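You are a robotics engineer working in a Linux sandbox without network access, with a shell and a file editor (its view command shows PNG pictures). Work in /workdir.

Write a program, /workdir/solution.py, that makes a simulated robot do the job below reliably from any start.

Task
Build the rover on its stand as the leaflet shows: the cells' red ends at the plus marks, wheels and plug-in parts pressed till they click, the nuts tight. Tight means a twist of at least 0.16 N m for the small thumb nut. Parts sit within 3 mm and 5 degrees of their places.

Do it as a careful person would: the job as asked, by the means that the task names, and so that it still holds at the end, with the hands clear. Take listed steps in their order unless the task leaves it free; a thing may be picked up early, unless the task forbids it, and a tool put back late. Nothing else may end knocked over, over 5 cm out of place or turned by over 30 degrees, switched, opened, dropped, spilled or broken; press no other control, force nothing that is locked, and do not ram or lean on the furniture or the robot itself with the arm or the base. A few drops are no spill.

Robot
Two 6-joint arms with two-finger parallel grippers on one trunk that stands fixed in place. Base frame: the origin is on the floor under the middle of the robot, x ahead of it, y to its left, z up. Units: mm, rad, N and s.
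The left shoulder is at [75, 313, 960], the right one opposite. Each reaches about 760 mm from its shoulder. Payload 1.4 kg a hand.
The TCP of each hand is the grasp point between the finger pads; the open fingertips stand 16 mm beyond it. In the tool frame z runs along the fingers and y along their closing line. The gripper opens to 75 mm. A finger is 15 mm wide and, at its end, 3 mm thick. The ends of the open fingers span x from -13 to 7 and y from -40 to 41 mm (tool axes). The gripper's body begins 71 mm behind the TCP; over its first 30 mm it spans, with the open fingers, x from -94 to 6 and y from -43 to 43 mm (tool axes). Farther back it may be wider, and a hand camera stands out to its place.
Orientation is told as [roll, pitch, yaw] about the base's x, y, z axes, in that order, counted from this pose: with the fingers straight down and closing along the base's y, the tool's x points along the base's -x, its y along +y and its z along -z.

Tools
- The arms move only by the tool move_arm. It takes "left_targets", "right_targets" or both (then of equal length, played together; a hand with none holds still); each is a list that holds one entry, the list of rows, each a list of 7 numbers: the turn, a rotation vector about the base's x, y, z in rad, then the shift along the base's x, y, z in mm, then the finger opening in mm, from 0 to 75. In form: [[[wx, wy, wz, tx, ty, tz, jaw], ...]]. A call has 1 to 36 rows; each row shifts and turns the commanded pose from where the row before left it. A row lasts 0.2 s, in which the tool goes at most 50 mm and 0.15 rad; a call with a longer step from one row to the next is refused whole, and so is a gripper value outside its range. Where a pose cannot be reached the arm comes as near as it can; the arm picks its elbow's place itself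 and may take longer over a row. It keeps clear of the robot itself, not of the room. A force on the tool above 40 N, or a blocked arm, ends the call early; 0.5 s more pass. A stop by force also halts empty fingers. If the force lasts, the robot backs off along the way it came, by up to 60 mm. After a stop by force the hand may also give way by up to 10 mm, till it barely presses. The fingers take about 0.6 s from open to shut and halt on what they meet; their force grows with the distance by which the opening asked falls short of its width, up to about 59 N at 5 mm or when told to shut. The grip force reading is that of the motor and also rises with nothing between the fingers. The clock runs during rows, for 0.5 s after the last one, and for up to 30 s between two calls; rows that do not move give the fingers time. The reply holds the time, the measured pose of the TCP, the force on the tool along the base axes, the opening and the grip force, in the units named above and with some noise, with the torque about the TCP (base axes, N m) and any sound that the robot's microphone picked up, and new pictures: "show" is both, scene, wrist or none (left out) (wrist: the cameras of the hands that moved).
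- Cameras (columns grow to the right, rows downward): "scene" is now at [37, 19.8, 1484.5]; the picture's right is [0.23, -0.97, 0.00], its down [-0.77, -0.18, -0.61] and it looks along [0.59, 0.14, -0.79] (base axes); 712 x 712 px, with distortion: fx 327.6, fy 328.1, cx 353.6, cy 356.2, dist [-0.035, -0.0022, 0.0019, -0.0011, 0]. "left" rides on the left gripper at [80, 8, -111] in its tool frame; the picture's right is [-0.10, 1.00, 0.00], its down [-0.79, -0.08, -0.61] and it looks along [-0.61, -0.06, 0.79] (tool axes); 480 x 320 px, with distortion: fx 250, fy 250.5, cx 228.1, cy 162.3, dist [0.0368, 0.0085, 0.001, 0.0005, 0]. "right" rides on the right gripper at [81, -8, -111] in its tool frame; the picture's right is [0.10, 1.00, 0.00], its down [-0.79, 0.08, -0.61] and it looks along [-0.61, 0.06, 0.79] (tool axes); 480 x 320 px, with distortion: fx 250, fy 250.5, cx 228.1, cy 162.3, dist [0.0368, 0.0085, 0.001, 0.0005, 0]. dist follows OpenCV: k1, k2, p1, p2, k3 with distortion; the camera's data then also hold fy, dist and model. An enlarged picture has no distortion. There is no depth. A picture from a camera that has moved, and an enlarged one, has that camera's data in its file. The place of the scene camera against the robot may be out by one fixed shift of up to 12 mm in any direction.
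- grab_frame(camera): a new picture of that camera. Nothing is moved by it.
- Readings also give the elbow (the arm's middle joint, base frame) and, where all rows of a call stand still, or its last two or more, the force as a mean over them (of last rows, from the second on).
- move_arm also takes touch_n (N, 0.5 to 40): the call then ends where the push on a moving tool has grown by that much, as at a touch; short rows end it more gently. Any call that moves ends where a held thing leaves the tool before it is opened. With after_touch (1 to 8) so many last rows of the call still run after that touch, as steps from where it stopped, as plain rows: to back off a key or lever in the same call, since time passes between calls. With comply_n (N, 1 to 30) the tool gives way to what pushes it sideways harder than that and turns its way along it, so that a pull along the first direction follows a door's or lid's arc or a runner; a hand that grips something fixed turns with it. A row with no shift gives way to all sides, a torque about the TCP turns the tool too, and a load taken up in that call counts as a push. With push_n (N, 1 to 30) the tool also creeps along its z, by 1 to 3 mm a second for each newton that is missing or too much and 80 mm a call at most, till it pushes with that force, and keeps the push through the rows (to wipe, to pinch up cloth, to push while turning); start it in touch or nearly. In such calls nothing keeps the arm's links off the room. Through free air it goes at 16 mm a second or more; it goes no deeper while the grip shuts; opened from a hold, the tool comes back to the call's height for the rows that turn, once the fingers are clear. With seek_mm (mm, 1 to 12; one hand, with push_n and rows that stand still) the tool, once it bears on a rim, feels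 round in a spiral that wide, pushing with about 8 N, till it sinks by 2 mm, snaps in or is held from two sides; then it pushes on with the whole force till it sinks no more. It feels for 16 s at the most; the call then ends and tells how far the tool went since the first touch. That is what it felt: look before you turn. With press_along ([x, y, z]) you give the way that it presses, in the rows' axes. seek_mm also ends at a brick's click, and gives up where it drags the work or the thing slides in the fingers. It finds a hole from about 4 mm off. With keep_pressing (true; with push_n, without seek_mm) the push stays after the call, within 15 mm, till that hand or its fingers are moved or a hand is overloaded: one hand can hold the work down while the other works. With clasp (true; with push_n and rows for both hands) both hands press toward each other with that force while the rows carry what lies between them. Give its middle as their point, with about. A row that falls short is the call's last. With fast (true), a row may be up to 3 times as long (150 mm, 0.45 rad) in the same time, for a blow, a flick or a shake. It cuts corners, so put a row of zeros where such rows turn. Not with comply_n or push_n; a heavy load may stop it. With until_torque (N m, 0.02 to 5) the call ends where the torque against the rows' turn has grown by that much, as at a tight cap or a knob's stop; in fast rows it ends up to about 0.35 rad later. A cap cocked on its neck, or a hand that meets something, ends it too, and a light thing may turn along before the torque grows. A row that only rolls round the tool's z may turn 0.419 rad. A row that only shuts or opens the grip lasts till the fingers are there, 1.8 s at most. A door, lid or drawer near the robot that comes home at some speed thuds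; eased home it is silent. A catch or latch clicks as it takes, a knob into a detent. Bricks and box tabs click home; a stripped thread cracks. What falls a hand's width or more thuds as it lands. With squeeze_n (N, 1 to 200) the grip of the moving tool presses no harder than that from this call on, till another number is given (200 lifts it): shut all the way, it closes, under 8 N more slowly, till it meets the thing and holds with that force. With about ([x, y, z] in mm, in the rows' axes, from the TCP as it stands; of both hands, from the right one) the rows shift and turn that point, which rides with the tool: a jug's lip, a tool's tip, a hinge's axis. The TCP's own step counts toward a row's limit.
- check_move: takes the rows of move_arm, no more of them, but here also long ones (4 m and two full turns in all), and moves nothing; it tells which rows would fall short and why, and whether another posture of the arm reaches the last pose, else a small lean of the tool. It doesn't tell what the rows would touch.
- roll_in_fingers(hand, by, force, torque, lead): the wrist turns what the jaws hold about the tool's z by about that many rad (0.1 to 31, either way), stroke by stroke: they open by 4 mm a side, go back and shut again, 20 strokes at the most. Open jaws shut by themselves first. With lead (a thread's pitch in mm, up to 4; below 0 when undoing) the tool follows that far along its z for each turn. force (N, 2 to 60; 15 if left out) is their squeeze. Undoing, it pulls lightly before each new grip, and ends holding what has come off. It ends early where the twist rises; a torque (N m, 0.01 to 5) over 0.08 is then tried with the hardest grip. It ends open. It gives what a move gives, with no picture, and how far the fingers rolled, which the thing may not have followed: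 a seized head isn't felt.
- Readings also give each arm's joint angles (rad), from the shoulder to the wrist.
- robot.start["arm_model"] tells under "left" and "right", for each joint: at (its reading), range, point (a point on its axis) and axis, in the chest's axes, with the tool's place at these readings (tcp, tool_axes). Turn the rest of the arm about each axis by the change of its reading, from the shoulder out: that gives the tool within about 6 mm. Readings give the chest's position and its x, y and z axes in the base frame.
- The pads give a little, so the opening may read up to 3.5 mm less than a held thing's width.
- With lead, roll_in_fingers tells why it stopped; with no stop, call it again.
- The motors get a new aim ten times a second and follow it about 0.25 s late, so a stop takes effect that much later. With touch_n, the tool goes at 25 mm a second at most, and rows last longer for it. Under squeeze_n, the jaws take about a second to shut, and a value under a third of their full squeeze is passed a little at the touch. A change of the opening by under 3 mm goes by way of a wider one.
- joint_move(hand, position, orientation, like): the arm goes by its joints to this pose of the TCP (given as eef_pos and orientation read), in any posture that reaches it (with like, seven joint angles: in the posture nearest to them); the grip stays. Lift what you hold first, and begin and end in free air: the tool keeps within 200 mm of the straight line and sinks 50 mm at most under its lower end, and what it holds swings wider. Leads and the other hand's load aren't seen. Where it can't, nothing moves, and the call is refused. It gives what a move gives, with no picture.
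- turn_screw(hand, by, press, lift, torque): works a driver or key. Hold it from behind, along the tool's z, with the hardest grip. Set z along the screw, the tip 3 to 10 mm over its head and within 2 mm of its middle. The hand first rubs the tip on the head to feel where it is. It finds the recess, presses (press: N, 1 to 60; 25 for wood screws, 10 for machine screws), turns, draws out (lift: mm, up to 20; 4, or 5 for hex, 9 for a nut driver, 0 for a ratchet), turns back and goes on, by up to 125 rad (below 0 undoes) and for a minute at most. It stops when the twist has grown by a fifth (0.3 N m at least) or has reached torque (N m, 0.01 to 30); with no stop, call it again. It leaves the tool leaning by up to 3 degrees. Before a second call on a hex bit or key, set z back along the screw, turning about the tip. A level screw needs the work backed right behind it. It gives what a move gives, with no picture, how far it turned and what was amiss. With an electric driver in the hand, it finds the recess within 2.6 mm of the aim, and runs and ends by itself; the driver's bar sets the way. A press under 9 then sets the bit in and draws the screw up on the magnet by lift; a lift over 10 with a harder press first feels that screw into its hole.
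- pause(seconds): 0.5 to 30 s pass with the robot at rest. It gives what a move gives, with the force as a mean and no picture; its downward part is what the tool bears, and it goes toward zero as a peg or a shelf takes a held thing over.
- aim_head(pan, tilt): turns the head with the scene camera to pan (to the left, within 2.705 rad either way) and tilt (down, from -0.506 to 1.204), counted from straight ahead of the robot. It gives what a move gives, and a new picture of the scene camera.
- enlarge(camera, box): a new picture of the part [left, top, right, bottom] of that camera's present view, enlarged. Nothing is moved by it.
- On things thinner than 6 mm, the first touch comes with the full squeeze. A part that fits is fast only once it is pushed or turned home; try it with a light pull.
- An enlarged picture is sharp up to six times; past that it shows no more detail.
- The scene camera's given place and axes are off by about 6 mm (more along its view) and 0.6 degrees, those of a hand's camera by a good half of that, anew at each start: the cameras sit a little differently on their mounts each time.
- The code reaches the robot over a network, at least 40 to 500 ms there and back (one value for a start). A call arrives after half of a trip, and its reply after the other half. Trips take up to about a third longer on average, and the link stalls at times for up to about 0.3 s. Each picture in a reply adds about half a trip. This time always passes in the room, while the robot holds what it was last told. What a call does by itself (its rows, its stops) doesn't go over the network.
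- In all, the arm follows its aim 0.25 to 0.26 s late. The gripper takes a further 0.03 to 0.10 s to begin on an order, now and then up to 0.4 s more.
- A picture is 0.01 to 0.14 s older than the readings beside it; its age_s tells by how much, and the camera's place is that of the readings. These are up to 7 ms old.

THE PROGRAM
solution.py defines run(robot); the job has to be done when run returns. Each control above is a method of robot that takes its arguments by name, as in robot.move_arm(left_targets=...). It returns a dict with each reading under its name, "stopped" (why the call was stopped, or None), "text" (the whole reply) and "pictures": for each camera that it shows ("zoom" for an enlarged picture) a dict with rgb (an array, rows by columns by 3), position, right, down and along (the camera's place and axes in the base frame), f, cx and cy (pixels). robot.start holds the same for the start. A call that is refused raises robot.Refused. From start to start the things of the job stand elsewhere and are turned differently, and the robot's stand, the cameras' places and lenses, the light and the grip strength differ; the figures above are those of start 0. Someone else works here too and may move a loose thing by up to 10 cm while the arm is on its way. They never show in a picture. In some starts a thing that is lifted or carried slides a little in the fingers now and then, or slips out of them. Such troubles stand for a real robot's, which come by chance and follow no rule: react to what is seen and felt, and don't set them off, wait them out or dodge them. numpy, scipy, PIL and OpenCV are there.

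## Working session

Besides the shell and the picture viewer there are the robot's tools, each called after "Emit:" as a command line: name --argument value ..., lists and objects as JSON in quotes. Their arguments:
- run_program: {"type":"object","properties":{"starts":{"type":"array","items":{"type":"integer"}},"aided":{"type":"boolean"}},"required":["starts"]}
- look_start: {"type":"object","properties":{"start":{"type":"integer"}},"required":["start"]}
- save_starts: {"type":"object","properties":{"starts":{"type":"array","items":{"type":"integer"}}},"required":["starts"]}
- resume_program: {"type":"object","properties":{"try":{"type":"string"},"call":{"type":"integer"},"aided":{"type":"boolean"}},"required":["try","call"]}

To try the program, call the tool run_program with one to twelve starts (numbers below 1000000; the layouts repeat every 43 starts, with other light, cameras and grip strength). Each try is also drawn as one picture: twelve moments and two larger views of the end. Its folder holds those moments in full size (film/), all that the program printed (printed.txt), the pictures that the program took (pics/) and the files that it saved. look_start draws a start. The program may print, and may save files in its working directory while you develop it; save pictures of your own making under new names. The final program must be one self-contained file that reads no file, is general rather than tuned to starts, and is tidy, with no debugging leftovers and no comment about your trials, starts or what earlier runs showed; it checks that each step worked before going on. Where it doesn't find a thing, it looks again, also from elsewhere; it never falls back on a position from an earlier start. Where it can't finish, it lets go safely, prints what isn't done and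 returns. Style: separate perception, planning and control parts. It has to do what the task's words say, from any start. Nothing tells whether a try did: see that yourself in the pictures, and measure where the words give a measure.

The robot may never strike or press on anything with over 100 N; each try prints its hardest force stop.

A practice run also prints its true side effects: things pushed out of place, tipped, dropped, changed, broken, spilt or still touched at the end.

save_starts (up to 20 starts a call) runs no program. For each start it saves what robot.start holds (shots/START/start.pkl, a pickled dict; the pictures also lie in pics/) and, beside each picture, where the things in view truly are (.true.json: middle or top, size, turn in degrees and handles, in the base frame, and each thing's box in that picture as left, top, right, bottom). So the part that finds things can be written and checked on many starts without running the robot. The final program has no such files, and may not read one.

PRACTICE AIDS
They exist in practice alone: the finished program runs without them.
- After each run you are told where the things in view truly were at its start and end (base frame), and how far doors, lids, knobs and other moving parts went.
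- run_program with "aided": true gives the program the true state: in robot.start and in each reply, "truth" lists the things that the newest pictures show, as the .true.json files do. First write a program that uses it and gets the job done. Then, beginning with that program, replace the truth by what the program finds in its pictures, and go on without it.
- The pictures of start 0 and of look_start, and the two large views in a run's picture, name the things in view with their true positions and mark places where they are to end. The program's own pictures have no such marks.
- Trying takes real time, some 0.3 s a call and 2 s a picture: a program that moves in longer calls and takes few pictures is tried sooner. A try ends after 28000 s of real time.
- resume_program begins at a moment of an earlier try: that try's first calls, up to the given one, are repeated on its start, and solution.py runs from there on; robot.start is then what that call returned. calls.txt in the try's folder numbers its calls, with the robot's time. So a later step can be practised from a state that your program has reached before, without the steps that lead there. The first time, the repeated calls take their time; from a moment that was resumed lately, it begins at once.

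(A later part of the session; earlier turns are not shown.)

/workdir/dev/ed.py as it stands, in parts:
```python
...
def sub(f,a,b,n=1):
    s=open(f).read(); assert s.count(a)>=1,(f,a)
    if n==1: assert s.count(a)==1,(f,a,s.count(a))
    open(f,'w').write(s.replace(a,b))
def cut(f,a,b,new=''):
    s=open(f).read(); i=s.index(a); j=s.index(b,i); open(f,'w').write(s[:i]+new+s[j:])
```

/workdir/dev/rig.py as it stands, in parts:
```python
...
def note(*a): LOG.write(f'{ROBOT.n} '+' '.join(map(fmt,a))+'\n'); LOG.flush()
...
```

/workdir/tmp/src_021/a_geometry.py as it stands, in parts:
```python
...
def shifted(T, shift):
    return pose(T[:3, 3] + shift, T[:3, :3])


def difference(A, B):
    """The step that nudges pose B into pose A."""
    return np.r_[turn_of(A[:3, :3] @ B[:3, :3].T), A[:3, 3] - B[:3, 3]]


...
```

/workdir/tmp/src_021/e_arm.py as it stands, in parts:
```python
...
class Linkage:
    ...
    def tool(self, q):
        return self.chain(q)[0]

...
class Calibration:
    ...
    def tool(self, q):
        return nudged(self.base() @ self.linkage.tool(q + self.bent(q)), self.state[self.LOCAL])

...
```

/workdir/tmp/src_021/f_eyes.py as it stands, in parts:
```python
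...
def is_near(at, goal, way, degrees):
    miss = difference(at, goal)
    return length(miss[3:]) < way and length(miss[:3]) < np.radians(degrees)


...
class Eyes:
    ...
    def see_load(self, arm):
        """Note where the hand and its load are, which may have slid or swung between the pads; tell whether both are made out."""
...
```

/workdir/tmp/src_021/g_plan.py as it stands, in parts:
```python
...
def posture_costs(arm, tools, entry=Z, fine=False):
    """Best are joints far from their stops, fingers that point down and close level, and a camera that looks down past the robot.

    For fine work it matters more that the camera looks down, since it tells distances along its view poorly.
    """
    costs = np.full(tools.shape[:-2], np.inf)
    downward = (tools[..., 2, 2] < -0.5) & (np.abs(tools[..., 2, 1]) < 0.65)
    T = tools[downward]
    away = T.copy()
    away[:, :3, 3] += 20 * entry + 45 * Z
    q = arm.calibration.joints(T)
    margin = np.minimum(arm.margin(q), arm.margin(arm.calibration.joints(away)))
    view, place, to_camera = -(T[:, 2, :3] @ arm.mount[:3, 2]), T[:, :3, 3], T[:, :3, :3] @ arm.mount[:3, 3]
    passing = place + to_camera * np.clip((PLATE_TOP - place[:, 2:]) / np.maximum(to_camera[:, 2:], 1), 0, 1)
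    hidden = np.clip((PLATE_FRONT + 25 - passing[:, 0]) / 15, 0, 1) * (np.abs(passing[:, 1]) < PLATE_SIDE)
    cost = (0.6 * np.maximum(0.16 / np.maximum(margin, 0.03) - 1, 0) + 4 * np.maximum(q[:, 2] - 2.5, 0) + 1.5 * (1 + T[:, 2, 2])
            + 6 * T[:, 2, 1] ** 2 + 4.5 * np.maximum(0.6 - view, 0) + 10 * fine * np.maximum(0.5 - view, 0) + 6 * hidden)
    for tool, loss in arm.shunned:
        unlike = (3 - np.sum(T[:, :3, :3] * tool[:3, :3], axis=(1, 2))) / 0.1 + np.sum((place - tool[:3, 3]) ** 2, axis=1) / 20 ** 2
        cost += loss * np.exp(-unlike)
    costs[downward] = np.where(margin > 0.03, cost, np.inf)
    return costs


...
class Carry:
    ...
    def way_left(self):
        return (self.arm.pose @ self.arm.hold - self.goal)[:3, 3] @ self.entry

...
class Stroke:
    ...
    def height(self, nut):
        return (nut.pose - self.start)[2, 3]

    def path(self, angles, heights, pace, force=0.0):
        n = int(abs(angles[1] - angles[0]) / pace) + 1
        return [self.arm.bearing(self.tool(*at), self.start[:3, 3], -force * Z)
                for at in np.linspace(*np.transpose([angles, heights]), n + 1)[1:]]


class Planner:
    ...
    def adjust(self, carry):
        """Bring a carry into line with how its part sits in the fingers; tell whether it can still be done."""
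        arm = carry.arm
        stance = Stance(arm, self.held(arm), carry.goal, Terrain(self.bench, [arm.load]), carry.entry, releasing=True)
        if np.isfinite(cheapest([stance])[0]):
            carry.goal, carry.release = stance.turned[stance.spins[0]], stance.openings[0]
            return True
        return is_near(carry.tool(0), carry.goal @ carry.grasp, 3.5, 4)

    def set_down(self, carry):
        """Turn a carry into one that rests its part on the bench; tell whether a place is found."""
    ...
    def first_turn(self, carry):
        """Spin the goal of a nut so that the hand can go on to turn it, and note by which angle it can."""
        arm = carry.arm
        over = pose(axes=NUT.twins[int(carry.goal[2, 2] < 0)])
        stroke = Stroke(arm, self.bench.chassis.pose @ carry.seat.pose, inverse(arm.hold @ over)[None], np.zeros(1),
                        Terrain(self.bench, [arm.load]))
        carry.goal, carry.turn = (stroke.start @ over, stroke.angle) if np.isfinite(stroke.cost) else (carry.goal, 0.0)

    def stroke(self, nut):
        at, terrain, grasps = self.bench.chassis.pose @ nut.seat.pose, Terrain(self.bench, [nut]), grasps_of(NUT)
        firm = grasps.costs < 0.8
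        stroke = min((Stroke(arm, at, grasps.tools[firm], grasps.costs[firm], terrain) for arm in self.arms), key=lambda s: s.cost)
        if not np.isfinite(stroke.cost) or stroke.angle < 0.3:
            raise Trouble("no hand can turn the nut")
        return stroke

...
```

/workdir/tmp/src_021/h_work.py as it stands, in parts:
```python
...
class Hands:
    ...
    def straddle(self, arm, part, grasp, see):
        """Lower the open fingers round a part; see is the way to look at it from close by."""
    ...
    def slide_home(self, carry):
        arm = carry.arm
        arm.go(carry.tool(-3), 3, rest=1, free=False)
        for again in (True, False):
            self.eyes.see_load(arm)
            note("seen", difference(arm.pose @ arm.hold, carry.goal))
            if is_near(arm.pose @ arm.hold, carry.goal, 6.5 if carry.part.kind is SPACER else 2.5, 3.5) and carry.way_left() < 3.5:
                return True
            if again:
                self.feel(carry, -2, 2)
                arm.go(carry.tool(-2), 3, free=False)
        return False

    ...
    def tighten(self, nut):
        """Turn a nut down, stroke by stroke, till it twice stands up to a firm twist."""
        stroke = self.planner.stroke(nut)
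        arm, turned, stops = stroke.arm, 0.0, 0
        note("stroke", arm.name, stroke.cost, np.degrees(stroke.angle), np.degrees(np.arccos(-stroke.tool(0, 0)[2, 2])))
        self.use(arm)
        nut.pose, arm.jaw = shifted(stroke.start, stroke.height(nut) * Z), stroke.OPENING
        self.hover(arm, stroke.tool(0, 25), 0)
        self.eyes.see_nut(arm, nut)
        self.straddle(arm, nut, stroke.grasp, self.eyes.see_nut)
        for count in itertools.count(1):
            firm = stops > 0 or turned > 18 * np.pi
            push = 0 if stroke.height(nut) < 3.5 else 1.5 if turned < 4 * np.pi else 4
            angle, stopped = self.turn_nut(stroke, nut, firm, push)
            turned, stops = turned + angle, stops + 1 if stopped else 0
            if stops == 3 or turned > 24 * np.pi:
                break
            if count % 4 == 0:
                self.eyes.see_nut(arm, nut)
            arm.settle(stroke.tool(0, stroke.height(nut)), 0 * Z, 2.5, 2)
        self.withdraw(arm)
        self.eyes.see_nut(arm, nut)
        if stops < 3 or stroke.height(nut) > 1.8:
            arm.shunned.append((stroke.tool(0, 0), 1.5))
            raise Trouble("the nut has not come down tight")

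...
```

```bash
cd /workdir; cat src/e_arm.py; cat tmp/t_any.py; cat tmp/t_c.py; cat dev/fake.py; cat dev/ed.py; cat dev/replay.py; nproc
```

```text
from d_bench import *


# ======================================================================
# The arms: kinematics, and what the hand cameras teach about their errors
# ======================================================================

class Linkage:
    """The six joints of one arm, as its motors reckon them."""

    SHOULDER, UPPER_ARM, FOREARM, WRIST, TOOL = 20.0, 264.0, (-60.0, 0, 245.0), 74.0, (44.0, 0, 166.3)

    def __init__(self, start, name):
        model = start["arm_model"][name]
        self.sign = 1 if name == "right" else -1
        self.ranges = np.array([r for r in model["range"] if r[1] > r[0]])
        self.base = np.array(start["chest position"]) + [*model["point"][0][:2], 0]

    def chain(self, q):
        """The tool's pose, and a point on each joint's axis with that axis."""
        place, R, points, axes = self.base, np.eye(3), [], []
        for angle, axis, link in zip(q, (self.sign * Z, Y, Y, Y, self.sign * X, Y),
                                     (self.SHOULDER * X, self.UPPER_ARM * Z, self.FOREARM, self.WRIST * Z, 0 * Z, 0 * Z)):
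            points.append(place)
            axes.append(R @ axis)
            R = R @ (rot_x if axis[0] else rot_y if axis[1] else rot_z)(angle * axis.sum())
            place = place + R @ link
        R = R @ rot_x(-self.sign * np.pi / 2)
        return pose(place + R @ self.TOOL, R), np.array(points), np.array(axes)

    def tool(self, q):
        return self.chain(q)[0]

    def joints(self, T):
        """The joint angles for one pose or an array of them; a pose out of reach gives a straight elbow."""
        s, R = self.sign, T[..., :3, :3]
        x, y, z = np.moveaxis(T[..., :3, 3] - R @ self.TOOL - self.base, -1, 0)
        swing = np.arctan2(y, x)
        M = R @ rot_x(s * np.pi / 2)
        c, n = np.cos(swing)[..., None], np.sin(swing)[..., None]
        outward, sideways = c * M[..., 0, :] + n * M[..., 1, :], c * M[..., 1, :] - n * M[..., 0, :]
        slope = np.arctan2(s * outward[..., 1], s * M[..., 2, 1]) % (2 * np.pi)
        out, up = np.hypot(x, y) - self.SHOULDER - self.WRIST * np.sin(slope), z - self.WRIST * np.cos(slope)
        a, b = self.UPPER_ARM, length(self.FOREARM)
        bend = np.arccos(np.clip((out ** 2 + up ** 2 - a * a - b * b) / (2 * a * b), -1, 1))
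        lift = np.arctan2(out, up) - np.arctan2(b * np.sin(bend), a + b * np.cos(bend))
        elbow = bend + self.straight_elbow()
        return np.stack([s * swing, lift, elbow, slope - lift - elbow, np.arccos(np.clip(sideways[..., 1], -1, 1)),
                         np.arctan2(s * sideways[..., 0], -s * sideways[..., 2])], axis=-1)

    def straight_elbow(self):
        return np.arctan2(-self.FOREARM[0], self.FOREARM[2])


class Calibration:
    """A Kalman filter for where the tool truly is on the bench, given the motors' angles.

    Its state: joint offsets, the joints' sag per N m, the base's turn and shift, and a local turn and
    shift of the tool, which fades as the tool moves on.
    """

    OFFSET, SAG, BASE, LOCAL = (slice(k, k + 6) for k in (0, 6, 12, 18))
    DEVIATION = np.r_[np.radians([0.8, 0.8, 0.8, 2.5, 2.5, 2.8, 0.2, 0.2, 0.2, 1, 1, 1, 0.7, 0.7, 0.7]), 10, 10, 12,
                      np.radians([0.25] * 3), [1.2] * 3]
    MASSES = np.array([0, 0.8, 0.6, 0.4, 0.4, 1.0])

    def __init__(self, linkage):
        self.linkage, self.last = linkage, None
        self.state, self.doubt = np.zeros(24), np.diag(self.DEVIATION ** 2)

    def loads(self, q):
        """The torque of the arm's weight about each joint."""
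        T, points, axes = self.linkage.chain(q)
        middles = (points + np.vstack([points[1:], T[:3, 3]])) / 2
        return np.array([np.cross(self.MASSES[j:] @ (middles[j:] - points[j]), -9.81e-3 * Z) @ axes[j] for j in range(6)])

    def bent(self, q):
        return self.state[self.OFFSET] + self.state[self.SAG] * self.loads(q)

    def base(self):
        return nudged(pose(self.linkage.base), self.state[self.BASE]) @ pose(-self.linkage.base)

    def tool(self, q):
        return nudged(self.base() @ self.linkage.tool(q + self.bent(q)), self.state[self.LOCAL])

    def joints(self, T):
        """The motor angles that bring the tool to one pose, or to each of an array of poses."""
        T = np.array(T)
        T[..., :3, :3] = turn(-self.state[self.LOCAL][:3]) @ T[..., :3, :3]
        T[..., :3, 3] -= self.state[self.LOCAL][3:]
        q = self.linkage.joints(inverse(self.base()) @ T)
        if q.ndim == 1:
            return q - self.bent(q - self.bent(q))
        return q - self.bent(np.array([0, 0.6, 1.2, 1.1, 1.57, 0]))

    def arrive(self, q):
        """Let the local error fade by the way that the tool has come."""
        T = self.linkage.tool(q)
        if self.last is not None:
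            step = difference(T, self.last)
            fade = np.ones(24)
            fade[self.LOCAL] = np.exp(-(length(step[3:]) + 200 * length(step[:3]) + 8) / 200)
            self.state = self.state * fade
            self.doubt = self.doubt * np.outer(fade, fade) + np.diag((1 - fade ** 2) * self.DEVIATION ** 2)
        self.last = T

    def loosen(self, times):
        """Allow for a local error some times larger than is usual."""
        self.doubt = self.doubt + np.diag(np.r_[np.zeros(18), times * self.DEVIATION[self.LOCAL]] ** 2)

    def effects(self, q, place):
        """How each number of the state turns and shifts a frame that the tool carries at a place."""
        T, points, axes = self.linkage.chain(q + self.bent(q))
        base = self.base()
        points, axes = apply(base, points), axes @ base[:3, :3].T
        joints = np.c_[axes, np.cross(axes, place - points)].T
        rigid = [np.block([[np.eye(3), np.zeros((3, 3))], [np.cross(np.eye(3), place - about).T, np.eye(3)]])
                 for about in (points[0], apply(base, T[:3, 3]))]
        return np.hstack([joints, joints * self.loads(q), *rigid])

    def spread(self, q, place):
        effects = self.effects(q, place)
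        return effects @ self.doubt @ effects.T

    def learn(self, q, mount, seen, doubt):
        """Take in where a fit, begun from this filter's own guess, has found the camera."""
        before, prior = self.state.copy(), self.doubt
        for _ in range(3):
            camera = self.tool(q) @ mount
            effects = self.effects(q, camera[:3, 3])
            expected = effects @ prior @ effects.T
            gain = prior @ effects.T @ np.linalg.inv(expected)
            self.state = before + gain @ (difference(seen, camera) + effects @ (self.state - before))
        gained = np.linalg.inv(doubt) - np.linalg.inv(expected) + np.diag([1e2] * 3 + [1e-3] * 3)
        noise = 3 * np.linalg.inv(gained) + spread(0.1, 0.3)
        self.doubt = prior - prior @ effects.T @ np.linalg.inv(expected + noise) @ effects @ prior


# ======================================================================
# Control: moving an arm against the friction in its joints
# ======================================================================

class Slip(Exception):
    """A part has slipped in the fingers or out of them."""


class Arm:
    """One arm with its gripper. Poses are true poses of the tool on the bench.

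    load is the part that it holds, and hold that part's pose in the tool frame. Friction lets each joint trail
    its aim by up to a play; aim is reckoned from the rows sent and drawn toward what the readings tell.
    shunned lists tool poses that have not worked, each with a cost.
    """

    PLAY = np.array([2.6, 7.5, 3.0, 3.2, 3.4, 2.7]) / 1000
    STIFFNESS = np.array([80, 80, 80, 10, 10, 10]) * 1000.0
    LONGEST_CALL = 36

    def __init__(self, robot, name):
        self.robot, self.name = robot, name
        self.linkage = Linkage(robot.start, name)
        self.calibration = Calibration(self.linkage)
        self.load = self.hold = self.held_width = self.halt = None
        self.jaw, self.sounds, self.shunned = WIDEST_JAW, [], []
        self.read(robot.start)
        self.aim = self.target = self.q
        self.unsure = 3.0
        self.mount = inverse(self.linkage.tool(self.q)) @ View(robot.start["pictures"][name]).reported

    def read(self, reply):
        self.sounds += re.findall(r"\w+", " ".join(re.findall(r"heard:(.*)", reply["text"])))
        if self.name + "_eef_pos" in reply:
            axes = Rotation.from_euler("xyz", reply[self.name + "_orientation"]).as_matrix() @ np.diag([-1.0, 1, -1])
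            self.q = self.linkage.joints(pose(reply[self.name + "_eef_pos"], axes))
            self.width = reply[self.name + "_gripper_width"]

    @property
    def pose(self):
        return self.calibration.tool(self.q)

    def stops(self):
        """The least and the greatest motor angles; a joint's offset brings one of its stops nearer."""
        offsets = self.calibration.state[Calibration.OFFSET]
        return self.linkage.ranges[:, 0] - np.minimum(offsets, 0), self.linkage.ranges[:, 1] - np.maximum(offsets, 0)

    def within_reach(self, q):
        low, high = self.stops()
        low[2] = self.linkage.straight_elbow() + 0.14
        return np.clip(q, low + 0.012, high - 0.012)

    def margin(self, q):
        """How far, in rad, a posture keeps from the joints' stops and, in like measure, from singular postures."""
        low, high = self.stops()
        spare = (Linkage.UPPER_ARM + length(Linkage.FOREARM)) * (1 - np.cos((q[..., 2] - self.linkage.straight_elbow()) / 2))
        return np.min([np.minimum(q - low, high - q).min(axis=-1), spare / 130, (np.sin(q[..., 4]) - 0.35) / 2], axis=0)

    def levers(self, q, point, way):
        """The torque in each joint, in N mm, for each newton that the hand exerts at a point."""
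        return way @ self.calibration.effects(q, point)[3:, :6]

    def bearing(self, tool, point, force):
        """The aim with which the arm, if it is held up at a tool pose, exerts a force at a point and nothing else."""
        q = self.calibration.joints(tool)
        return q + self.levers(q, point, force) / self.STIFFNESS

    def softness(self, point, way):
        """By how many millimetres the hand gives at a point for each newton."""
        return np.sum(self.levers(self.q, point, way) ** 2 / self.STIFFNESS)

    def send(self, rows, **options):
        """Play some rows; tell whether they ran to their end, and else note why not in halt."""
        for k in range(0, len(rows), self.LONGEST_CALL):
            call = [[float(v) for v in (*row, self.jaw)] for row in rows[k:k + self.LONGEST_CALL]]
            reply = self.robot.move_arm(**{self.name + "_targets": [call]}, show="none", **options)
            self.read(reply)
            self.halt = reply["stopped"] or ("the pose is out of reach" if "out of reach" in reply["text"] else None)
            if self.halt:
                self.aim, self.unsure = self.q, 3.0
            if self.load is not None and self.width < self.held_width - 5:
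                self.aim, self.unsure = self.q, 3.0
                raise Slip(f"the {self.load.kind.name} has slipped")
            if self.halt:
                return False
        return True

    def follow(self, path, pause=0, rest=0, free=True, **options):
        """Lead the joints through a path, each one's aim ahead of it by its play, with still rows before and after."""
        path, rows = np.array([self.q, *map(self.within_reach, path)]), []
        leads = self.PLAY * np.tanh((path - path[np.maximum(np.arange(len(path)) - 4, 0)]) / 0.002)
        last, self.target = self.linkage.tool(self.aim), path[-1]
        for q in (path + leads)[1:]:
            aim = self.linkage.tool(q)
            step = difference(aim, last)
            n = int(max(length(step[:3]) / 0.147, length(step[3:]) / 48)) + 1
            rows += [step / n] * n
            last, self.aim = aim, q
        if not self.send([np.zeros(6)] * pause + rows + [np.zeros(6)] * rest, **options):
            return False
        self.unsure += 0.1 + 4 * length(self.q - path[0])
        if free:
            self.take_stock()
        return True

    def take_stock(self):
        """In free air, the way by which the arm has missed its target tells how its aim lies."""
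        self.aim = self.aim + (self.q - self.target) * self.unsure / (1 + self.unsure)
        self.unsure /= 1 + self.unsure

    def move(self, path, **options):
        """Follow a path that has to run to its end."""
        if not self.follow(path, **options):
            raise Trouble(f"the {self.name} arm was stopped: {self.halt}")

    def line(self, goal, pace, start=None):
        """Joint angles along the straight way to a pose, pace mm apart."""
        start = self.pose if start is None else start
        step = difference(goal, start)
        n = int(max(length(step[3:]), 150 * length(step[:3])) / pace) + 1
        return [self.calibration.joints(nudged(start, step * k / n)) for k in range(1, n + 1)]

    def sweep(self, goal, start=None):
        """Joint angles evenly spaced from one posture to another."""
        start = self.q if start is None else start
        n = int(np.max(np.abs(goal - start) * [13, 13, 9, 7, 7, 7])) + 1
        return list(np.linspace(start, goal, n + 1)[1:])

    def go(self, goal, pace, **options):
        self.move(self.line(goal, pace), **options)

    def settle(self, goal, way, within, tries=4):
        """Bring the tool near a pose in free air; a miss along one way counts for less."""
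        for _ in range(tries):
            miss = difference(goal, self.pose)
            if length(miss[3:] - 0.6 * way * (way @ miss[3:])) < within and length(miss[:3]) < 0.012:
                return
            self.go(goal, 5)

    def grip(self, opening, squeeze=200, rest=0):
        self.jaw = float(np.clip(opening, 0, WIDEST_JAW))
        self.send([np.zeros(6)] * (1 + rest), squeeze_n=squeeze)

    def can_reach(self, tools):
        """Ask the robot whether its own body lets the tool pass through some poses."""
        postures = [self.q] + [self.within_reach(self.calibration.joints(T)) for T in tools]
        path = [self.linkage.tool(q) for q in [*np.linspace(*postures[:2], 10), *postures[2:]]]
        rows = [[float(v) for v in (*difference(b, a), self.jaw)] for a, b in zip(path, path[1:])]
        text = self.robot.check_move(**{self.name + "_targets": [rows]})["text"]
        short = re.search(r"fall short: rows? ([\d, ]+)", text)
        return short is None or max(map(int, re.findall(r"\d+", short.group(1)))) < 9
import sys,time; sys.path[:0]=['/workdir/dev']
from replay import *
import copy
rng=np.random.default_rng(int(sys.argv[1])); runs=sys.argv[2].split(','); steps=list(map(int,sys.argv[3].split(','))); reps=int(sys.argv[4])
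for k in steps:
  seat=STEPS[k]; kind=seat.kind
  for i,rest in enumerate(resting_turns(kind)):
    res=[]
    for rep in range(reps):
        run=runs[rng.integers(len(runs))]
        n=min(r['n'] for r in records(run) if r['what']=='plan' and r['seat']==seat.name)
        P,_=planner(run,n); b=P.bench
        for p in b.loose(kind): b.parts.remove(p)
        T=Terrain(b); x0,y0=b.chassis.pose[:2,3]
        while True:
            place=np.array([rng.uniform(max(x0-190,185),x0+120),y0+rng.uniform(-300,300),0]); axes=rot_z(rng.uniform(0,6.3))@rest
            pts=(kind.shape.points-kind.middle)@axes.T+place; h=T.heights(pts,1)
            if np.ptp(h)<1 and h.max()<b.level+11: break
        place[2]=h.max()-((kind.shape.points-kind.middle)@axes[2]).min()
        part=Part(kind,pose(place-axes@kind.middle,axes)); b.parts.append(part); out=None; costs=[]
        for hop in range(5):
            try: c=P.next_carry(seat)
            except Trouble as e: out=str(e)[:14]; break
            costs.append(round(c.cost)); c.part.pose=c.goal
            if c.seat: out='ok'; break
        res.append(f"{out}{len(costs)}" + ('' if out=='ok' else f"@{place[0]:.0f},{place[1]:.0f}"))
    print(kind.name,np.round(rest[2],1),res,flush=True)
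import sys; sys.path[:0]=['/workdir/dev']
from replay import *
s=sight('21/1',243); v=s.views[0]
print('level',s.bench.level,'front',s.bench.front,'chassis',s.bench.chassis.pose[:3,3],'cam',s.camera[:3,3], v.size)
S=Search(v,s.camera,s.bench,s.hand)
cell=np.array([110,152])*v.size[0]/660/S.shrink
print(S.met(cell,s.bench.level+13), S.shrink)
cv2.imwrite('tmp/ex.png',np.hstack([cv2.resize(v.image[...,::-1],(660,440)),cv2.resize(np.uint8(np.dstack([S.explained]*3)*255),(660,440))]))
print([ (c,S.met(c,s.bench.level+15).round()) for c in S.spots(CASTER)])
x,y=(np.array([110,152])*v.size[0]/660).astype(int); print(v.image[y-12:y+13:4,x-12:x+13:4].mean(axis=2).round())
print([np.round(r[2],2) for r in resting_turns(CASTER)])
from replay import *
class Fake:
    """Replays the survey's pictures of a run."""
    def __init__(s,run): s.run=run; s.k=3
    def aim_head(s,**k): s.k+=1; return dict(pictures=dict(scene=picture(s.run,s.k)))
    def enlarge(s,**k): s.k+=1; return dict(pictures=dict(zoom=picture(s.run,s.k)))
B,C,D,E,F,G,H=[f'/workdir/src/{n}.py' for n in('b_models','c_vision','d_bench','e_arm','f_eyes','g_plan','h_work')]
def sub(f,a,b,n=1):
    s=open(f).read(); assert s.count(a)>=1,(f,a)
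    if n==1: assert s.count(a)==1,(f,a,s.count(a))
    open(f,'w').write(s.replace(a,b))
def cut(f,a,b,new=''):
    s=open(f).read(); i=s.index(a); j=s.index(b,i); open(f,'w').write(s[:i]+new+s[j:])
"""Offline access to a run's looks: python3 dev/replay.py RUN n1 n2 ... draws tmp/ov.png"""
import sys,os,pickle,json,glob; sys.path[:0]=['/workdir/dev','/workdir/src']
from h_work import *
import rig
from rig import fmt
from overlay import overlay
from mont import mont
np.set_printoptions(precision=2,suppress=True,linewidth=160)
def quiet(f=lambda *a:print(' ',*map(fmt,a))):
    for m in list(sys.modules.values()):
        if getattr(m,'__file__',None) and m.__file__.startswith('/workdir/src'): m.note=f
quiet()
KINDS={s.kind.name:s.kind for s in STEPS}; SEATS={s.name:s for s in STEPS}
def rdir(run): a,b=run.split('/'); return f'/workdir/runs/{int(a):03d}_start{b}'
def records(run):
    f=open(rdir(run)+'/looks.pkl','rb'); out=[]
    while True:
        try: out.append(pickle.load(f))
        except EOFError: return out
def picture(run,k):
    f=sorted(glob.glob(f'{rdir(run)}/pics/*.png'),key=lambda f:int(os.path.basename(f).split('_')[0]))[k-1]; p=json.load(open(f[:-3]+'json')); p['rgb']=cv2.imread(f)[...,::-1]; return p
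def bench_of(s):
    b=Bench(s['chassis']); b.front=s['front']; b.trays=[Body(TRAYS[k].shape,T) for k,T in s['trays']]
    b.obstacles=[Body(Shape([Solid(p,WHITE)]),np.eye(4),weight=0) for p in s['obstacles']]
    for k,T,seat,level,rough in s['parts']:
        p=Part(KINDS[k],T,level,rough); p.seat=SEATS.get(seat); b.parts.append(p)
    return b
class R:
    def __init__(s,run): s.start=pickle.load(open(f"/workdir/shots/{run.split('/')[1]}/start.pkl" if os.path.exists(f"/workdir/shots/{run.split('/')[1]}") else '/workdir/shots/0/start.pkl','rb'))
def sight(run,n,recs=None):
    recs=recs or records(run); r=max((r for r in recs if r['what']=='look' and r['n']<=n),key=lambda r:r['n'])
    s=object.__new__(Sight); s.bench=bench_of(r['bench']); s.rec=r
    s.views=[View(picture(run,k)) for k in range(r['pic']-r['views']+1,r['pic']+1)]
    class A: width=r['width']; mount=r['mount']
    s.part=None if r['part'] is None else s.bench.parts[r['part']]; s.camera=r['camera']; s.hand=hand_bodies(A,inverse(r['mount']),True); s.sure=r['ok']
    later=min([x['n'] for x in recs if x['what']=='look' and x['n']>r['n']]+[1e9])
    s.fits=[x for x in recs if x['what']=='fit' and r['n']<=x['n']<later]
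    return s
def planner(run,n):
    r=max((r for r in records(run) if r['what']=='plan' and r['n']<=n),key=lambda r:r['n']); b=bench_of(r['bench']); arms=[Arm(R(run),k) for k in('left','right')]
    for a,(q,mount,st,sh) in zip(arms,r['arms']): a.q,a.mount,a.calibration.state,a.shunned=q,mount,st,sh
    return Planner(b,arms),SEATS[r['seat']]
def draw(s,plain=False):
    if s.fits: s.part.pose=max(s.fits,key=lambda f:f['support'])['pose']
    B=[Body(b.shape,b.pose,weight=b.weight) for b in s.bench.bodies()]+s.hand
    return [v.image if plain else overlay(v,s.camera,B,1,6) for v in s.views]
if __name__=='__main__':
    ims=[]; L=[]; run=None; plain=False; only=None
    for a in sys.argv[1:]:
        if '/' in a: run=a; recs=records(run)
        elif a=='plain': plain=not plain
        elif a in('wide','zoom','both'): only=a
        else:
            d=draw(sight(run,int(a),recs),plain); d=d[:1] if only=='wide' else d[-1:] if only=='zoom' else d; ims+=d; L+=[f'{run} {a}']*len(d)
    mont(ims,2 if len(ims)<5 else 3 if len(ims)<10 else 4,'/workdir/tmp/ov.png',(480,320) if len(ims)>4 else (660,440),L)
2
```

```bash
cd /workdir; cat > tmp/e1.py <<'EOF'
import sys; sys.path[:0]=['/workdir/dev']
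from ed import *
sub(H,'''        self.straddle(arm, nut, stroke.grasp, self.eyes.see_nut)
        for count in itertools.count(1):
            firm = stops > 0 or turned > 18 * np.pi
''','''        self.straddle(arm, nut, stroke.grasp, self.eyes.see_nut)
        nearly_down = stroke.height(nut) < 2.5
        for count in itertools.count(1):
            firm = nearly_down or stops > 0 or stroke.height(nut) < 0.4 or turned > 18 * np.pi
''')
sub(H,'''        arm = carry.arm
        arm.go(carry.tool(-3), 3, rest=1, free=False)
        for again in (True, False):
            self.eyes.see_load(arm)
            note("seen", difference(arm.pose @ arm.hold, carry.goal))
            if is_near(arm.pose @ arm.hold, carry.goal, 6.5 if carry.part.kind is SPACER else 2.5, 3.5) and carry.way_left() < 3.5:
                return True
''','''        """Lower a part that needs no push; tell whether it is home or, being a spacer, will drop the rest of the way."""
        arm = carry.arm
        aside, short = (5.5, 12) if carry.part.kind is SPACER else (2.5, 2.5)
        arm.go(carry.tool(-3), 3, rest=1, free=False)
        for again in (True, False):
            self.eyes.see_load(arm)
            note("seen", difference(arm.pose @ arm.hold, carry.goal))
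            if is_near(arm.pose @ arm.hold, shifted(carry.goal, np.clip(carry.way_left(), -short, short) * carry.entry), aside, 3.5) \\
                    and carry.way_left() < short:
                return True
''')
sub(G,'cost = (0.6 * np.maximum(0.16 / np.maximum(margin, 0.03) - 1, 0)','cost = (0.9 * np.maximum(0.18 / np.maximum(margin, 0.03) - 1, 0)')
sub(G,'''        carry.goal, carry.turn = (stroke.start @ over, stroke.angle) if np.isfinite(stroke.cost) else (carry.goal, 0.0)
''','''        usable = np.isfinite(stroke.cost) and stroke.angle > 0.3
        carry.goal, carry.turn = (stroke.start @ over, stroke.angle) if usable else (carry.goal, 0.0)
''')
EOF
python3 tmp/e1.py; grep -n "seen" -A1 runs/021_start*/log.txt | grep -B1 -i "has not gone" | head -20; grep -n "stroke " runs/021_start*/log.txt | awk '{print $0}' | cut -c1-110 | head -70
```

```text
runs/021_start0/log.txt:415:641 stroke left 5.14 45.00 45.00
runs/021_start0/log.txt:517:798 stroke left 2.18 110.00 30.00
runs/021_start0/log.txt:616:962 stroke left 2.86 90.00 37.50
runs/021_start10/log.txt:419:657 stroke right 3.08 95.00 45.00
runs/021_start10/log.txt:486:761 stroke left 1.67 135.00 22.50
runs/021_start10/log.txt:544:852 stroke right 1.22 155.00 15.00
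runs/021_start10/log.txt:551:861 stroke right 1.36 140.00 15.00
runs/021_start11/log.txt:445:675 stroke left 0.95 160.00 7.50
runs/021_start11/log.txt:505:768 stroke left 0.92 160.00 0.00
runs/021_start11/log.txt:541:823 stroke left 0.93 160.00 0.00
runs/021_start11/log.txt:552:837 stroke left 0.94 160.00 0.00
runs/021_start11/log.txt:563:850 stroke left 0.94 160.00 0.00
runs/021_start11/log.txt:575:864 stroke left 0.95 160.00 0.00
runs/021_start11/log.txt:642:964 stroke left 0.92 160.00 0.00
runs/021_start11/log.txt:679:1023 stroke left 0.92 160.00 0.00
runs/021_start11/log.txt:690:1037 stroke left 0.92 160.00 0.00
runs/021_start11/log.txt:701:1049 stroke left 0.92 160.00 0.00
runs/021_start11/log.txt:712:1063 stroke left 0.92 160.00 0.00
runs/021_start11/log.txt:723:1076 stroke left 0.92 160.00 0.00
runs/021_start11/log.txt:735:1090 stroke left 0.92 160.00 0.00
runs/021_start11/log.txt:746:1105 stroke left 0.92 160.00 0.00
runs/021_start11/log.txt:757:1118 stroke left 0.92 160.00 0.00
runs/021_start11/log.txt:768:1132 stroke left 0.92 160.00 0.00
runs/021_start11/log.txt:779:1146 stroke left 0.92 160.00 0.00
runs/021_start12/log.txt:314:474 stroke left 3.13 95.00 45.00
runs/021_start12/log.txt:381:580 stroke left 1.18 155.00 15.00
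runs/021_start12/log.txt:440:670 stroke right 2.05 125.00 30.00
runs/021_start12/log.txt:483:740 stroke right 2.01 105.00 22.50
runs/021_start12/log.txt:514:788 stroke right 2.00 115.00 22.50
runs/021_start12/log.txt:532:814 stroke right 2.00 115.00 22.50
runs/021_start12/log.txt:570:872 stroke right 1.99 115.00 22.50
runs/021_start12/log.txt:583:888 stroke right 1.98 115.00 22.50
runs/021_start12/log.txt:613:933 stroke right 1.97 115.00 22.50
runs/021_start12/log.txt:624:946 stroke right 1.98 115.00 22.50
runs/021_start12/log.txt:635:960 stroke right 1.99 110.00 22.50
runs/021_start12/log.txt:671:1016 stroke right 1.99 115.00 22.50
runs/021_start13/log.txt:317:502 stroke right 2.90 95.00 37.50
runs/021_start13/log.txt:387:610 stroke right 2.02 105.00 22.50
runs/021_start13/log.txt:452:709 stroke right 0.96 160.00 7.50
runs/021_start14/log.txt:289:442 stroke right 1.69 130.00 22.50
runs/021_start14/log.txt:348:526 stroke left 0.93 160.00 7.50
runs/021_start14/log.txt:415:626 stroke right 0.92 160.00 0.00
runs/021_start14/log.txt:444:668 stroke right 1.09 140.00 0.00
runs/021_start14/log.txt:455:681 stroke right 1.13 135.00 0.00
runs/021_start14/log.txt:466:693 stroke right 1.14 135.00 0.00
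runs/021_start14/log.txt:479:709 stroke right 1.16 130.00 0.00
runs/021_start14/log.txt:490:721 stroke right 1.17 130.00 0.00
runs/021_start14/log.txt:502:736 stroke right 1.17 130.00 0.00
runs/021_start14/log.txt:519:759 stroke right 1.18 130.00 0.00
runs/021_start14/log.txt:532:776 stroke right 1.19 130.00 0.00
runs/021_start3/log.txt:341:499 stroke right 1.73 125.00 22.50
runs/021_start3/log.txt:401:595 stroke left 0.93 160.00 7.50
runs/021_start3/log.txt:431:642 stroke left 0.93 160.00 7.50
runs/021_start3/log.txt:445:659 stroke left 0.93 160.00 7.50
runs/021_start3/log.txt:481:710 stroke right 0.92 160.00 0.00
runs/021_start4/log.txt:398:680 stroke right 2.18 110.00 30.00
runs/021_start4/log.txt:462:776 stroke right 1.09 160.00 15.00
runs/021_start4/log.txt:516:854 stroke right 0.93 160.00 7.50
runs/021_start5/log.txt:308:473 stroke right 1.09 160.00 15.00
runs/021_start5/log.txt:362:554 stroke left 0.93 160.00 7.50
runs/021_start5/log.txt:415:635 stroke right 0.92 160.00 0.00
runs/021_start6/log.txt:412:626 stroke left 3.13 95.00 45.00
runs/021_start6/log.txt:479:731 stroke left 1.15 155.00 15.00
runs/021_start6/log.txt:539:821 stroke right 2.29 105.00 30.00
runs/021_start9/log.txt:311:472 stroke right 3.26 85.00 45.00
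runs/021_start9/log.txt:382:578 stroke left 1.78 125.00 22.50
runs/021_start9/log.txt:468:722 stroke right 1.54 130.00 15.00
```

```bash
cd /workdir; cat > tmp/e2.py <<'EOF'
import sys; sys.path[:0]=['/workdir/dev']
from ed import *
cut(H,'''        aside, short = (5.5, 12)''','''            if again:''','''        drop, aside = (10, 5.5) if carry.part.kind is SPACER else (0, 2.5)
        arm.go(carry.tool(-3), 3, rest=1, free=False)
        for again in (True, False):
            self.eyes.see_load(arm)
            note("seen", difference(arm.pose @ arm.hold, carry.goal))
            if is_near(arm.pose @ arm.hold, shifted(carry.goal, np.clip(carry.way_left(), 0, drop) * carry.entry), aside, 3.5):
                return True
''')
EOF
python3 tmp/e2.py; sed -n 440,700p runs/021_start12/log.txt | grep -v "  look" | cut -c1-150 | head -150
```

```text
670 stroke right 2.05 125.00 30.00
673 nut [0.4 0.0 5.2] 0.81
676 nut [0.2 0.0 5.3] 0.74
679 down <-0.1 0.1 0.2 | -0.6 1.6 0.9>
682 turned False 21.80 124.34 <0.9 0.4 -0.0 | -1.8 3.8 1.8> [0.0 0.0 0.0]
684 turned False 22.00 124.61 <0.4 0.3 -0.0 | -2.2 3.3 -1.6> [-0.7 1.5 0.0]
686 turned False 22.30 124.15 <0.5 0.7 -0.0 | -1.7 2.3 0.1> [-1.6 2.8 0.0]
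688 turned False 21.90 124.87 <0.6 0.7 -0.0 | -1.5 1.1 -1.4> [-2.3 3.7 0.0]
691 nut [0.2 -0.0 4.0] 0.78
692 turned False 21.90 124.81 <0.1 0.2 -0.0 | 0.1 0.7 -0.5> [-2.9 4.2 0.0]
694 turned False 22.20 124.52 <-0.0 -0.0 -0.0 | -0.8 1.8 0.2> [-2.8 4.4 0.0]
696 turned False 21.80 124.86 <-0.2 -0.0 -0.0 | 0.4 1.0 0.8> [-3.1 5.2 0.0]
698 turned False 22.10 124.81 <0.2 0.5 -0.0 | 0.7 -0.0 -1.0> [-3.0 5.5 0.0]
701 nut [0.1 -0.0 2.6] 0.83
702 turned False 21.90 124.42 <-0.2 0.6 -0.0 | -1.5 1.3 -1.3> [-2.7 5.5 0.0]
704 turned False 21.90 124.76 <0.0 0.7 -0.0 | -0.1 0.2 -1.5> [-3.3 6.1 0.0]
706 turned False 22.00 124.64 <0.3 0.2 -0.0 | -0.7 0.0 1.1> [-3.3 6.2 0.0]
708 turned False 21.80 124.56 <-0.1 0.3 -0.0 | -1.5 1.0 -1.4> [-3.6 6.2 0.0]
711 nut [0.1 -0.1 1.2] 0.87
712 turned False 22.10 124.51 <-0.2 0.3 -0.0 | 0.1 0.7 -0.6> [-4.2 6.6 0.0]
714 turned False 21.90 124.39 <-0.3 0.1 -0.0 | 0.3 0.5 0.2> [-4.1 6.8 0.0]
716 turned False 21.80 125.17 <-0.3 -0.1 -0.0 | 0.9 -0.3 -0.8> [-4.0 7.1 0.0]
718 turned False 22.00 124.56 <-0.2 0.5 -0.0 | 0.1 -0.1 -0.8> [-3.6 6.9 0.0]
721 nut [0.1 -0.1 -0.2] 0.90
722 turned False 21.80 124.11 <-0.6 0.4 -0.0 | -0.6 0.5 0.7> [-3.6 6.9 0.0]
724 turned False 21.50 124.48 <-0.3 0.1 -0.0 | 0.7 -0.3 1.3> [-3.8 7.1 0.0]
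726 turned False 21.70 124.37 <-0.4 0.4 -0.0 | -1.1 0.0 0.1> [-3.6 7.0 0.0]
728 turned False 21.60 124.43 <-0.1 0.7 -0.0 | -2.5 1.7 -0.3> [-4.0 7.0 0.0]
731 nut [0.1 -0.0 -0.3] 0.96
732 turned False 21.70 124.39 <-0.4 0.4 -0.0 | -1.6 0.4 -1.0> [-5.0 7.7 0.0]
734 turned False 22.10 124.30 <-0.3 0.7 -0.0 | -2.2 1.0 -1.1> [-5.6 7.8 0.0]
   [736 move_arm {'until_torque': 0.2}] stopped in row 18 (right hand): the held thing left the tool
736 turned False 0.00 124.04 <0.5 1.9 -0.0 | -10.3 5.6 -1.7> [-6.5 8.2 0.0]
740 nut [-0.1 -0.0 0.2] 0.83
740 !! right nut: the fingers have lost the nut
740 stroke right 2.01 105.00 22.50
743 nut [0.4 -0.1 -0.1] 0.93
746 nut [0.4 -0.1 -0.2] 0.95
748 down <-0.0 -0.1 0.0 | 1.3 -0.1 2.7>
750 turned False 21.90 104.19 <0.3 -0.2 -0.0 | 0.1 3.0 -0.9> [0.0 0.0 0.0]
752 turned False 22.10 103.93 <0.2 0.7 -0.0 | -2.5 2.5 -1.9> [0.0 1.2 0.0]
754 turned False 21.90 104.13 <-0.1 0.4 -0.0 | 0.7 1.4 -2.6> [-1.0 2.2 0.0]
756 turned False 21.70 103.84 <0.1 0.1 -0.0 | -1.1 1.5 -0.8> [-0.7 2.7 0.0]
759 nut [0.3 -0.1 -0.3] 0.90
760 turned False 21.70 104.25 <-0.0 -0.1 -0.0 | -0.7 0.3 0.1> [-1.1 3.3 0.0]
762 turned False 22.00 104.20 <-0.2 -0.1 -0.0 | -0.6 0.8 -1.3> [-1.4 3.5 0.0]
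764 turned False 21.70 103.98 <-0.4 0.4 -0.0 | -1.1 1.0 -0.8> [-1.6 3.8 0.0]
766 turned False 21.90 103.95 <-0.4 0.3 -0.0 | -2.7 1.0 -1.2> [-2.1 4.2 0.0]
769 nut [0.2 -0.1 -0.3] 0.90
770 turned False 21.70 103.82 <-0.1 -0.3 -0.0 | 2.4 0.2 1.1> [-3.1 4.6 0.0]
772 turned False 21.90 104.07 <-0.3 0.1 -0.0 | -1.7 1.0 -0.4> [-2.2 4.7 0.0]
774 turned False 21.70 103.72 <-0.0 0.3 -0.0 | -1.6 0.8 0.1> [-2.8 5.1 0.0]
776 turned False 21.60 104.21 <-0.4 -0.2 -0.0 | 1.4 -0.2 0.7> [-3.5 5.4 0.0]
779 nut [0.2 -0.1 -0.3] 0.93
780 turned False 21.50 104.32 <-0.3 -0.5 -0.0 | 1.2 0.2 1.2> [-2.9 5.3 0.0]
782 turned False 21.50 104.38 <-0.5 0.1 -0.0 | -0.4 0.3 0.5> [-2.4 5.4 0.0]
   [784 move_arm {'until_torque': 0.2}] stopped in row 16 (right hand): the held thing left the tool
784 turned False 0.10 100.58 <0.0 3.2 -0.0 | -14.1 2.2 -2.6> [-2.6 5.5 0.0]
788 nut [-0.1 -0.1 0.3] 0.86
788 !! right nut: the fingers have lost the nut
788 stroke right 2.00 115.00 22.50
791 nut [0.4 -0.1 -0.2] 0.92
794 nut [0.4 -0.1 -0.2] 0.94
795 down <0.3 0.0 -0.0 | 0.4 -0.4 0.1>
796 turned False 21.70 113.61 <0.4 0.2 -0.0 | 0.3 2.1 -2.8> [0.0 0.0 0.0]
798 turned False 21.80 113.53 <0.4 -0.2 -0.0 | 0.5 2.1 0.2> [0.1 0.9 0.0]
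800 turned False 22.00 113.47 <-0.0 0.3 -0.0 | -1.0 2.1 -0.5> [0.3 1.7 0.0]
803 turned False 21.80 113.97 <0.0 0.3 -0.0 | -0.9 1.0 -0.8> [-0.1 2.5 0.0]
806 nut [0.2 -0.1 -0.2] 0.91
808 turned False 21.80 113.89 <0.1 0.4 -0.0 | -0.8 1.5 -0.4> [-0.5 3.0 0.0]
   [810 move_arm {'until_torque': 0.2}] stopped in row 17 (right hand): the held thing left the tool
810 turned False 0.10 113.38 <0.1 3.2 -0.0 | -17.7 7.1 -1.9> [-0.8 3.6 0.0]
814 nut [-0.1 -0.0 0.3] 0.85
814 !! right nut: the fingers have lost the nut
814 stroke right 2.00 115.00 22.50
817 nut [0.4 -0.0 -0.2] 0.89
820 nut [0.4 -0.0 -0.2] 0.95
821 down <-0.1 0.4 -0.1 | -0.5 0.5 0.7>
822 turned False 22.10 113.73 <0.2 0.5 -0.0 | -2.0 3.0 -3.1> [0.0 0.0 0.0]
824 turned False 22.00 113.85 <0.3 0.0 -0.0 | 0.3 2.0 -2.5> [-0.8 1.2 0.0]
826 turned False 21.50 114.16 <-0.3 -0.2 -0.0 | -0.3 2.1 -0.1> [-0.7 2.0 0.0]
828 turned False 21.60 114.07 <-0.0 0.5 -0.0 | -0.7 1.9 -0.2> [-0.8 2.9 0.0]
831 nut [0.2 -0.1 -0.2] 0.94
832 turned False 21.90 113.92 <-0.5 0.7 -0.0 | -0.9 1.4 -1.4> [-1.1 3.6 0.0]
834 turned False 21.70 114.25 <-0.5 0.5 -0.0 | -2.3 1.5 -1.1> [-1.4 4.2 0.0]
836 turned False 21.70 114.26 <-0.2 -0.3 -0.0 | 0.2 0.4 0.9> [-2.4 4.8 0.0]
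838 turned False 21.60 114.02 <-0.3 0.3 -0.0 | -1.2 0.8 -0.7> [-2.3 4.9 0.0]
841 nut [0.2 -0.1 -0.3] 0.93
842 turned False 21.90 114.41 <-0.2 -0.3 -0.0 | 1.0 -0.1 0.5> [-2.7 5.2 0.0]
844 turned False 21.50 114.16 <0.1 -0.3 -0.0 | -1.1 0.5 -0.3> [-2.3 5.2 0.0]
846 turned False 21.70 114.34 <-0.4 0.2 -0.0 | -1.1 0.3 -0.2> [-2.7 5.4 0.0]
848 turned False 22.00 114.13 <-0.2 -0.4 -0.0 | 0.8 -0.1 1.0> [-3.2 5.5 0.0]
851 nut [0.1 -0.0 -0.2] 0.91
852 turned False 21.40 114.03 <-0.6 0.8 -0.0 | -1.4 -0.0 -1.8> [-2.9 5.5 0.0]
854 turned False 21.80 114.43 <-0.6 0.5 -0.0 | -0.3 -0.2 -1.0> [-3.4 5.5 0.0]
856 turned False 21.90 113.92 <-0.4 0.5 -0.0 | -0.6 -0.3 -1.3> [-3.5 5.4 0.0]
858 turned False 21.80 113.89 <-0.4 0.2 -0.0 | -1.7 0.6 -1.7> [-3.8 5.3 0.0]
861 nut [0.1 -0.0 -0.3] 0.90
862 turned False 21.70 113.80 <-0.2 0.3 -0.0 | -1.2 1.0 -0.9> [-4.4 5.5 0.0]
864 turned False 20.50 114.60 <0.1 1.1 -0.0 | -4.7 1.8 -1.0> [-4.9 5.9 0.0]
866 turned False 21.70 114.31 <-0.3 0.2 -0.0 | -0.3 0.6 -0.6> [-6.8 6.6 0.0]
   [868 move_arm {'until_torque': 0.2}] stopped in row 17 (right hand): the held thing left the tool
868 turned False 0.00 113.89 <-0.1 2.1 -0.0 | -9.2 4.1 -2.1> [-7.0 6.8 0.0]
872 nut [-0.1 -0.0 0.2] 0.87
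872 !! right nut: the fingers have lost the nut
872 stroke right 1.99 115.00 22.50
875 nut [0.4 -0.1 -0.1] 0.90
878 nut [0.4 -0.1 -0.2] 0.96
879 down <-0.2 0.2 -0.1 | -0.9 -0.0 -0.7>
880 turned False 21.60 113.97 <0.3 0.6 -0.0 | -1.3 3.1 -3.7> [0.0 0.0 0.0]
882 turned False 21.70 114.43 <0.1 -0.1 -0.0 | 0.3 1.7 0.3> [-0.5 1.2 0.0]
   [884 move_arm {'until_torque': 0.2}] stopped in row 17 (right hand): the held thing left the tool
884 turned False 0.00 113.31 <0.3 3.4 -0.0 | -17.8 8.4 -4.2> [-0.4 1.9 0.0]
888 nut [-0.1 -0.0 0.3] 0.88
888 !! right nut: the fingers have lost the nut
888 stroke right 1.98 115.00 22.50
891 nut [0.3 -0.1 -0.2] 0.94
894 nut [0.2 -0.1 -0.2] 0.95
896 down <-0.1 0.1 0.1 | -0.3 1.1 0.7>
897 turned False 22.00 114.21 <0.3 -0.0 -0.0 | 1.4 2.7 -4.7> [0.0 0.0 0.0]
899 turned False 21.90 113.95 <0.3 0.3 -0.0 | -0.0 2.0 -0.6> [0.6 1.1 0.0]
901 turned False 21.90 114.16 <0.3 -0.0 -0.0 | -0.1 1.3 0.2> [0.5 1.9 0.0]
903 turned False 21.60 114.22 <-0.4 0.2 -0.0 | -0.9 1.5 -1.2> [0.5 2.4 0.0]
906 nut [0.1 -0.1 -0.2] 0.92
907 turned False 21.70 114.19 <-0.1 0.2 -0.0 | -1.5 0.8 -0.8> [0.1 3.0 0.0]
909 turned False 21.50 114.16 <0.0 0.3 -0.0 | -0.5 0.4 -0.2> [-0.5 3.3 0.0]
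911 turned False 21.80 113.90 <-0.1 0.8 -0.0 | -1.3 0.8 -1.0> [-0.7 3.4 0.0]
913 turned False 21.60 113.87 <-0.6 0.3 -0.0 | -2.0 1.2 -0.8> [-1.2 3.8 0.0]
916 nut [0.1 -0.1 -0.2] 0.96
917 turned False 21.80 114.16 <0.1 -0.6 -0.0 | 1.3 -0.3 0.9> [-2.0 4.2 0.0]
919 turned False 21.60 114.17 <-0.5 0.3 -0.0 | -1.7 0.8 -1.9> [-1.4 4.1 0.0]
921 turned False 21.80 114.17 <-0.4 -0.2 -0.0 | 1.1 -0.1 0.4> [-2.1 4.4 0.0]
923 turned False 21.60 114.48 <-0.2 -0.1 -0.0 | -0.3 0.3 -0.1> [-1.7 4.4 0.0]
926 nut [0.1 -0.0 -0.2] 0.92
927 turned False 22.00 114.32 <0.1 -0.2 -0.0 | -0.0 0.4 0.3> [-1.8 4.5 0.0]
   [929 move_arm {'until_torque': 0.2}] stopped in row 17 (right hand): the held thing left the tool
929 turned False 0.20 112.21 <-0.1 3.5 -0.0 | -16.1 4.0 -4.5> [-1.8 4.7 0.0]
933 nut [-0.1 -0.1 0.2] 0.88
933 !! right nut: the fingers have lost the nut
933 stroke right 1.97 115.00 22.50
936 nut [0.4 -0.1 -0.1] 0.90
939 nut [0.3 -0.1 -0.2] 0.96
941 down <0.0 -0.0 -0.2 | -0.3 0.3 -0.4>
   [942 move_arm {'until_torque': 0.2}] stopped in row 17 (right hand): the held thing left the tool
942 turned False 0.00 112.00 <0.6 3.9 -0.1 | -18.1 9.8 -4.4> [0.0 0.0 0.0]
946 nut [-0.1 -0.0 0.3] 0.88
946 !! right nut: the fingers have lost the nut
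946 stroke right 1.98 115.00 22.50
949 nut [0.3 -0.1 -0.1] 0.88
952 nut [0.3 -0.1 -0.2] 0.95
```

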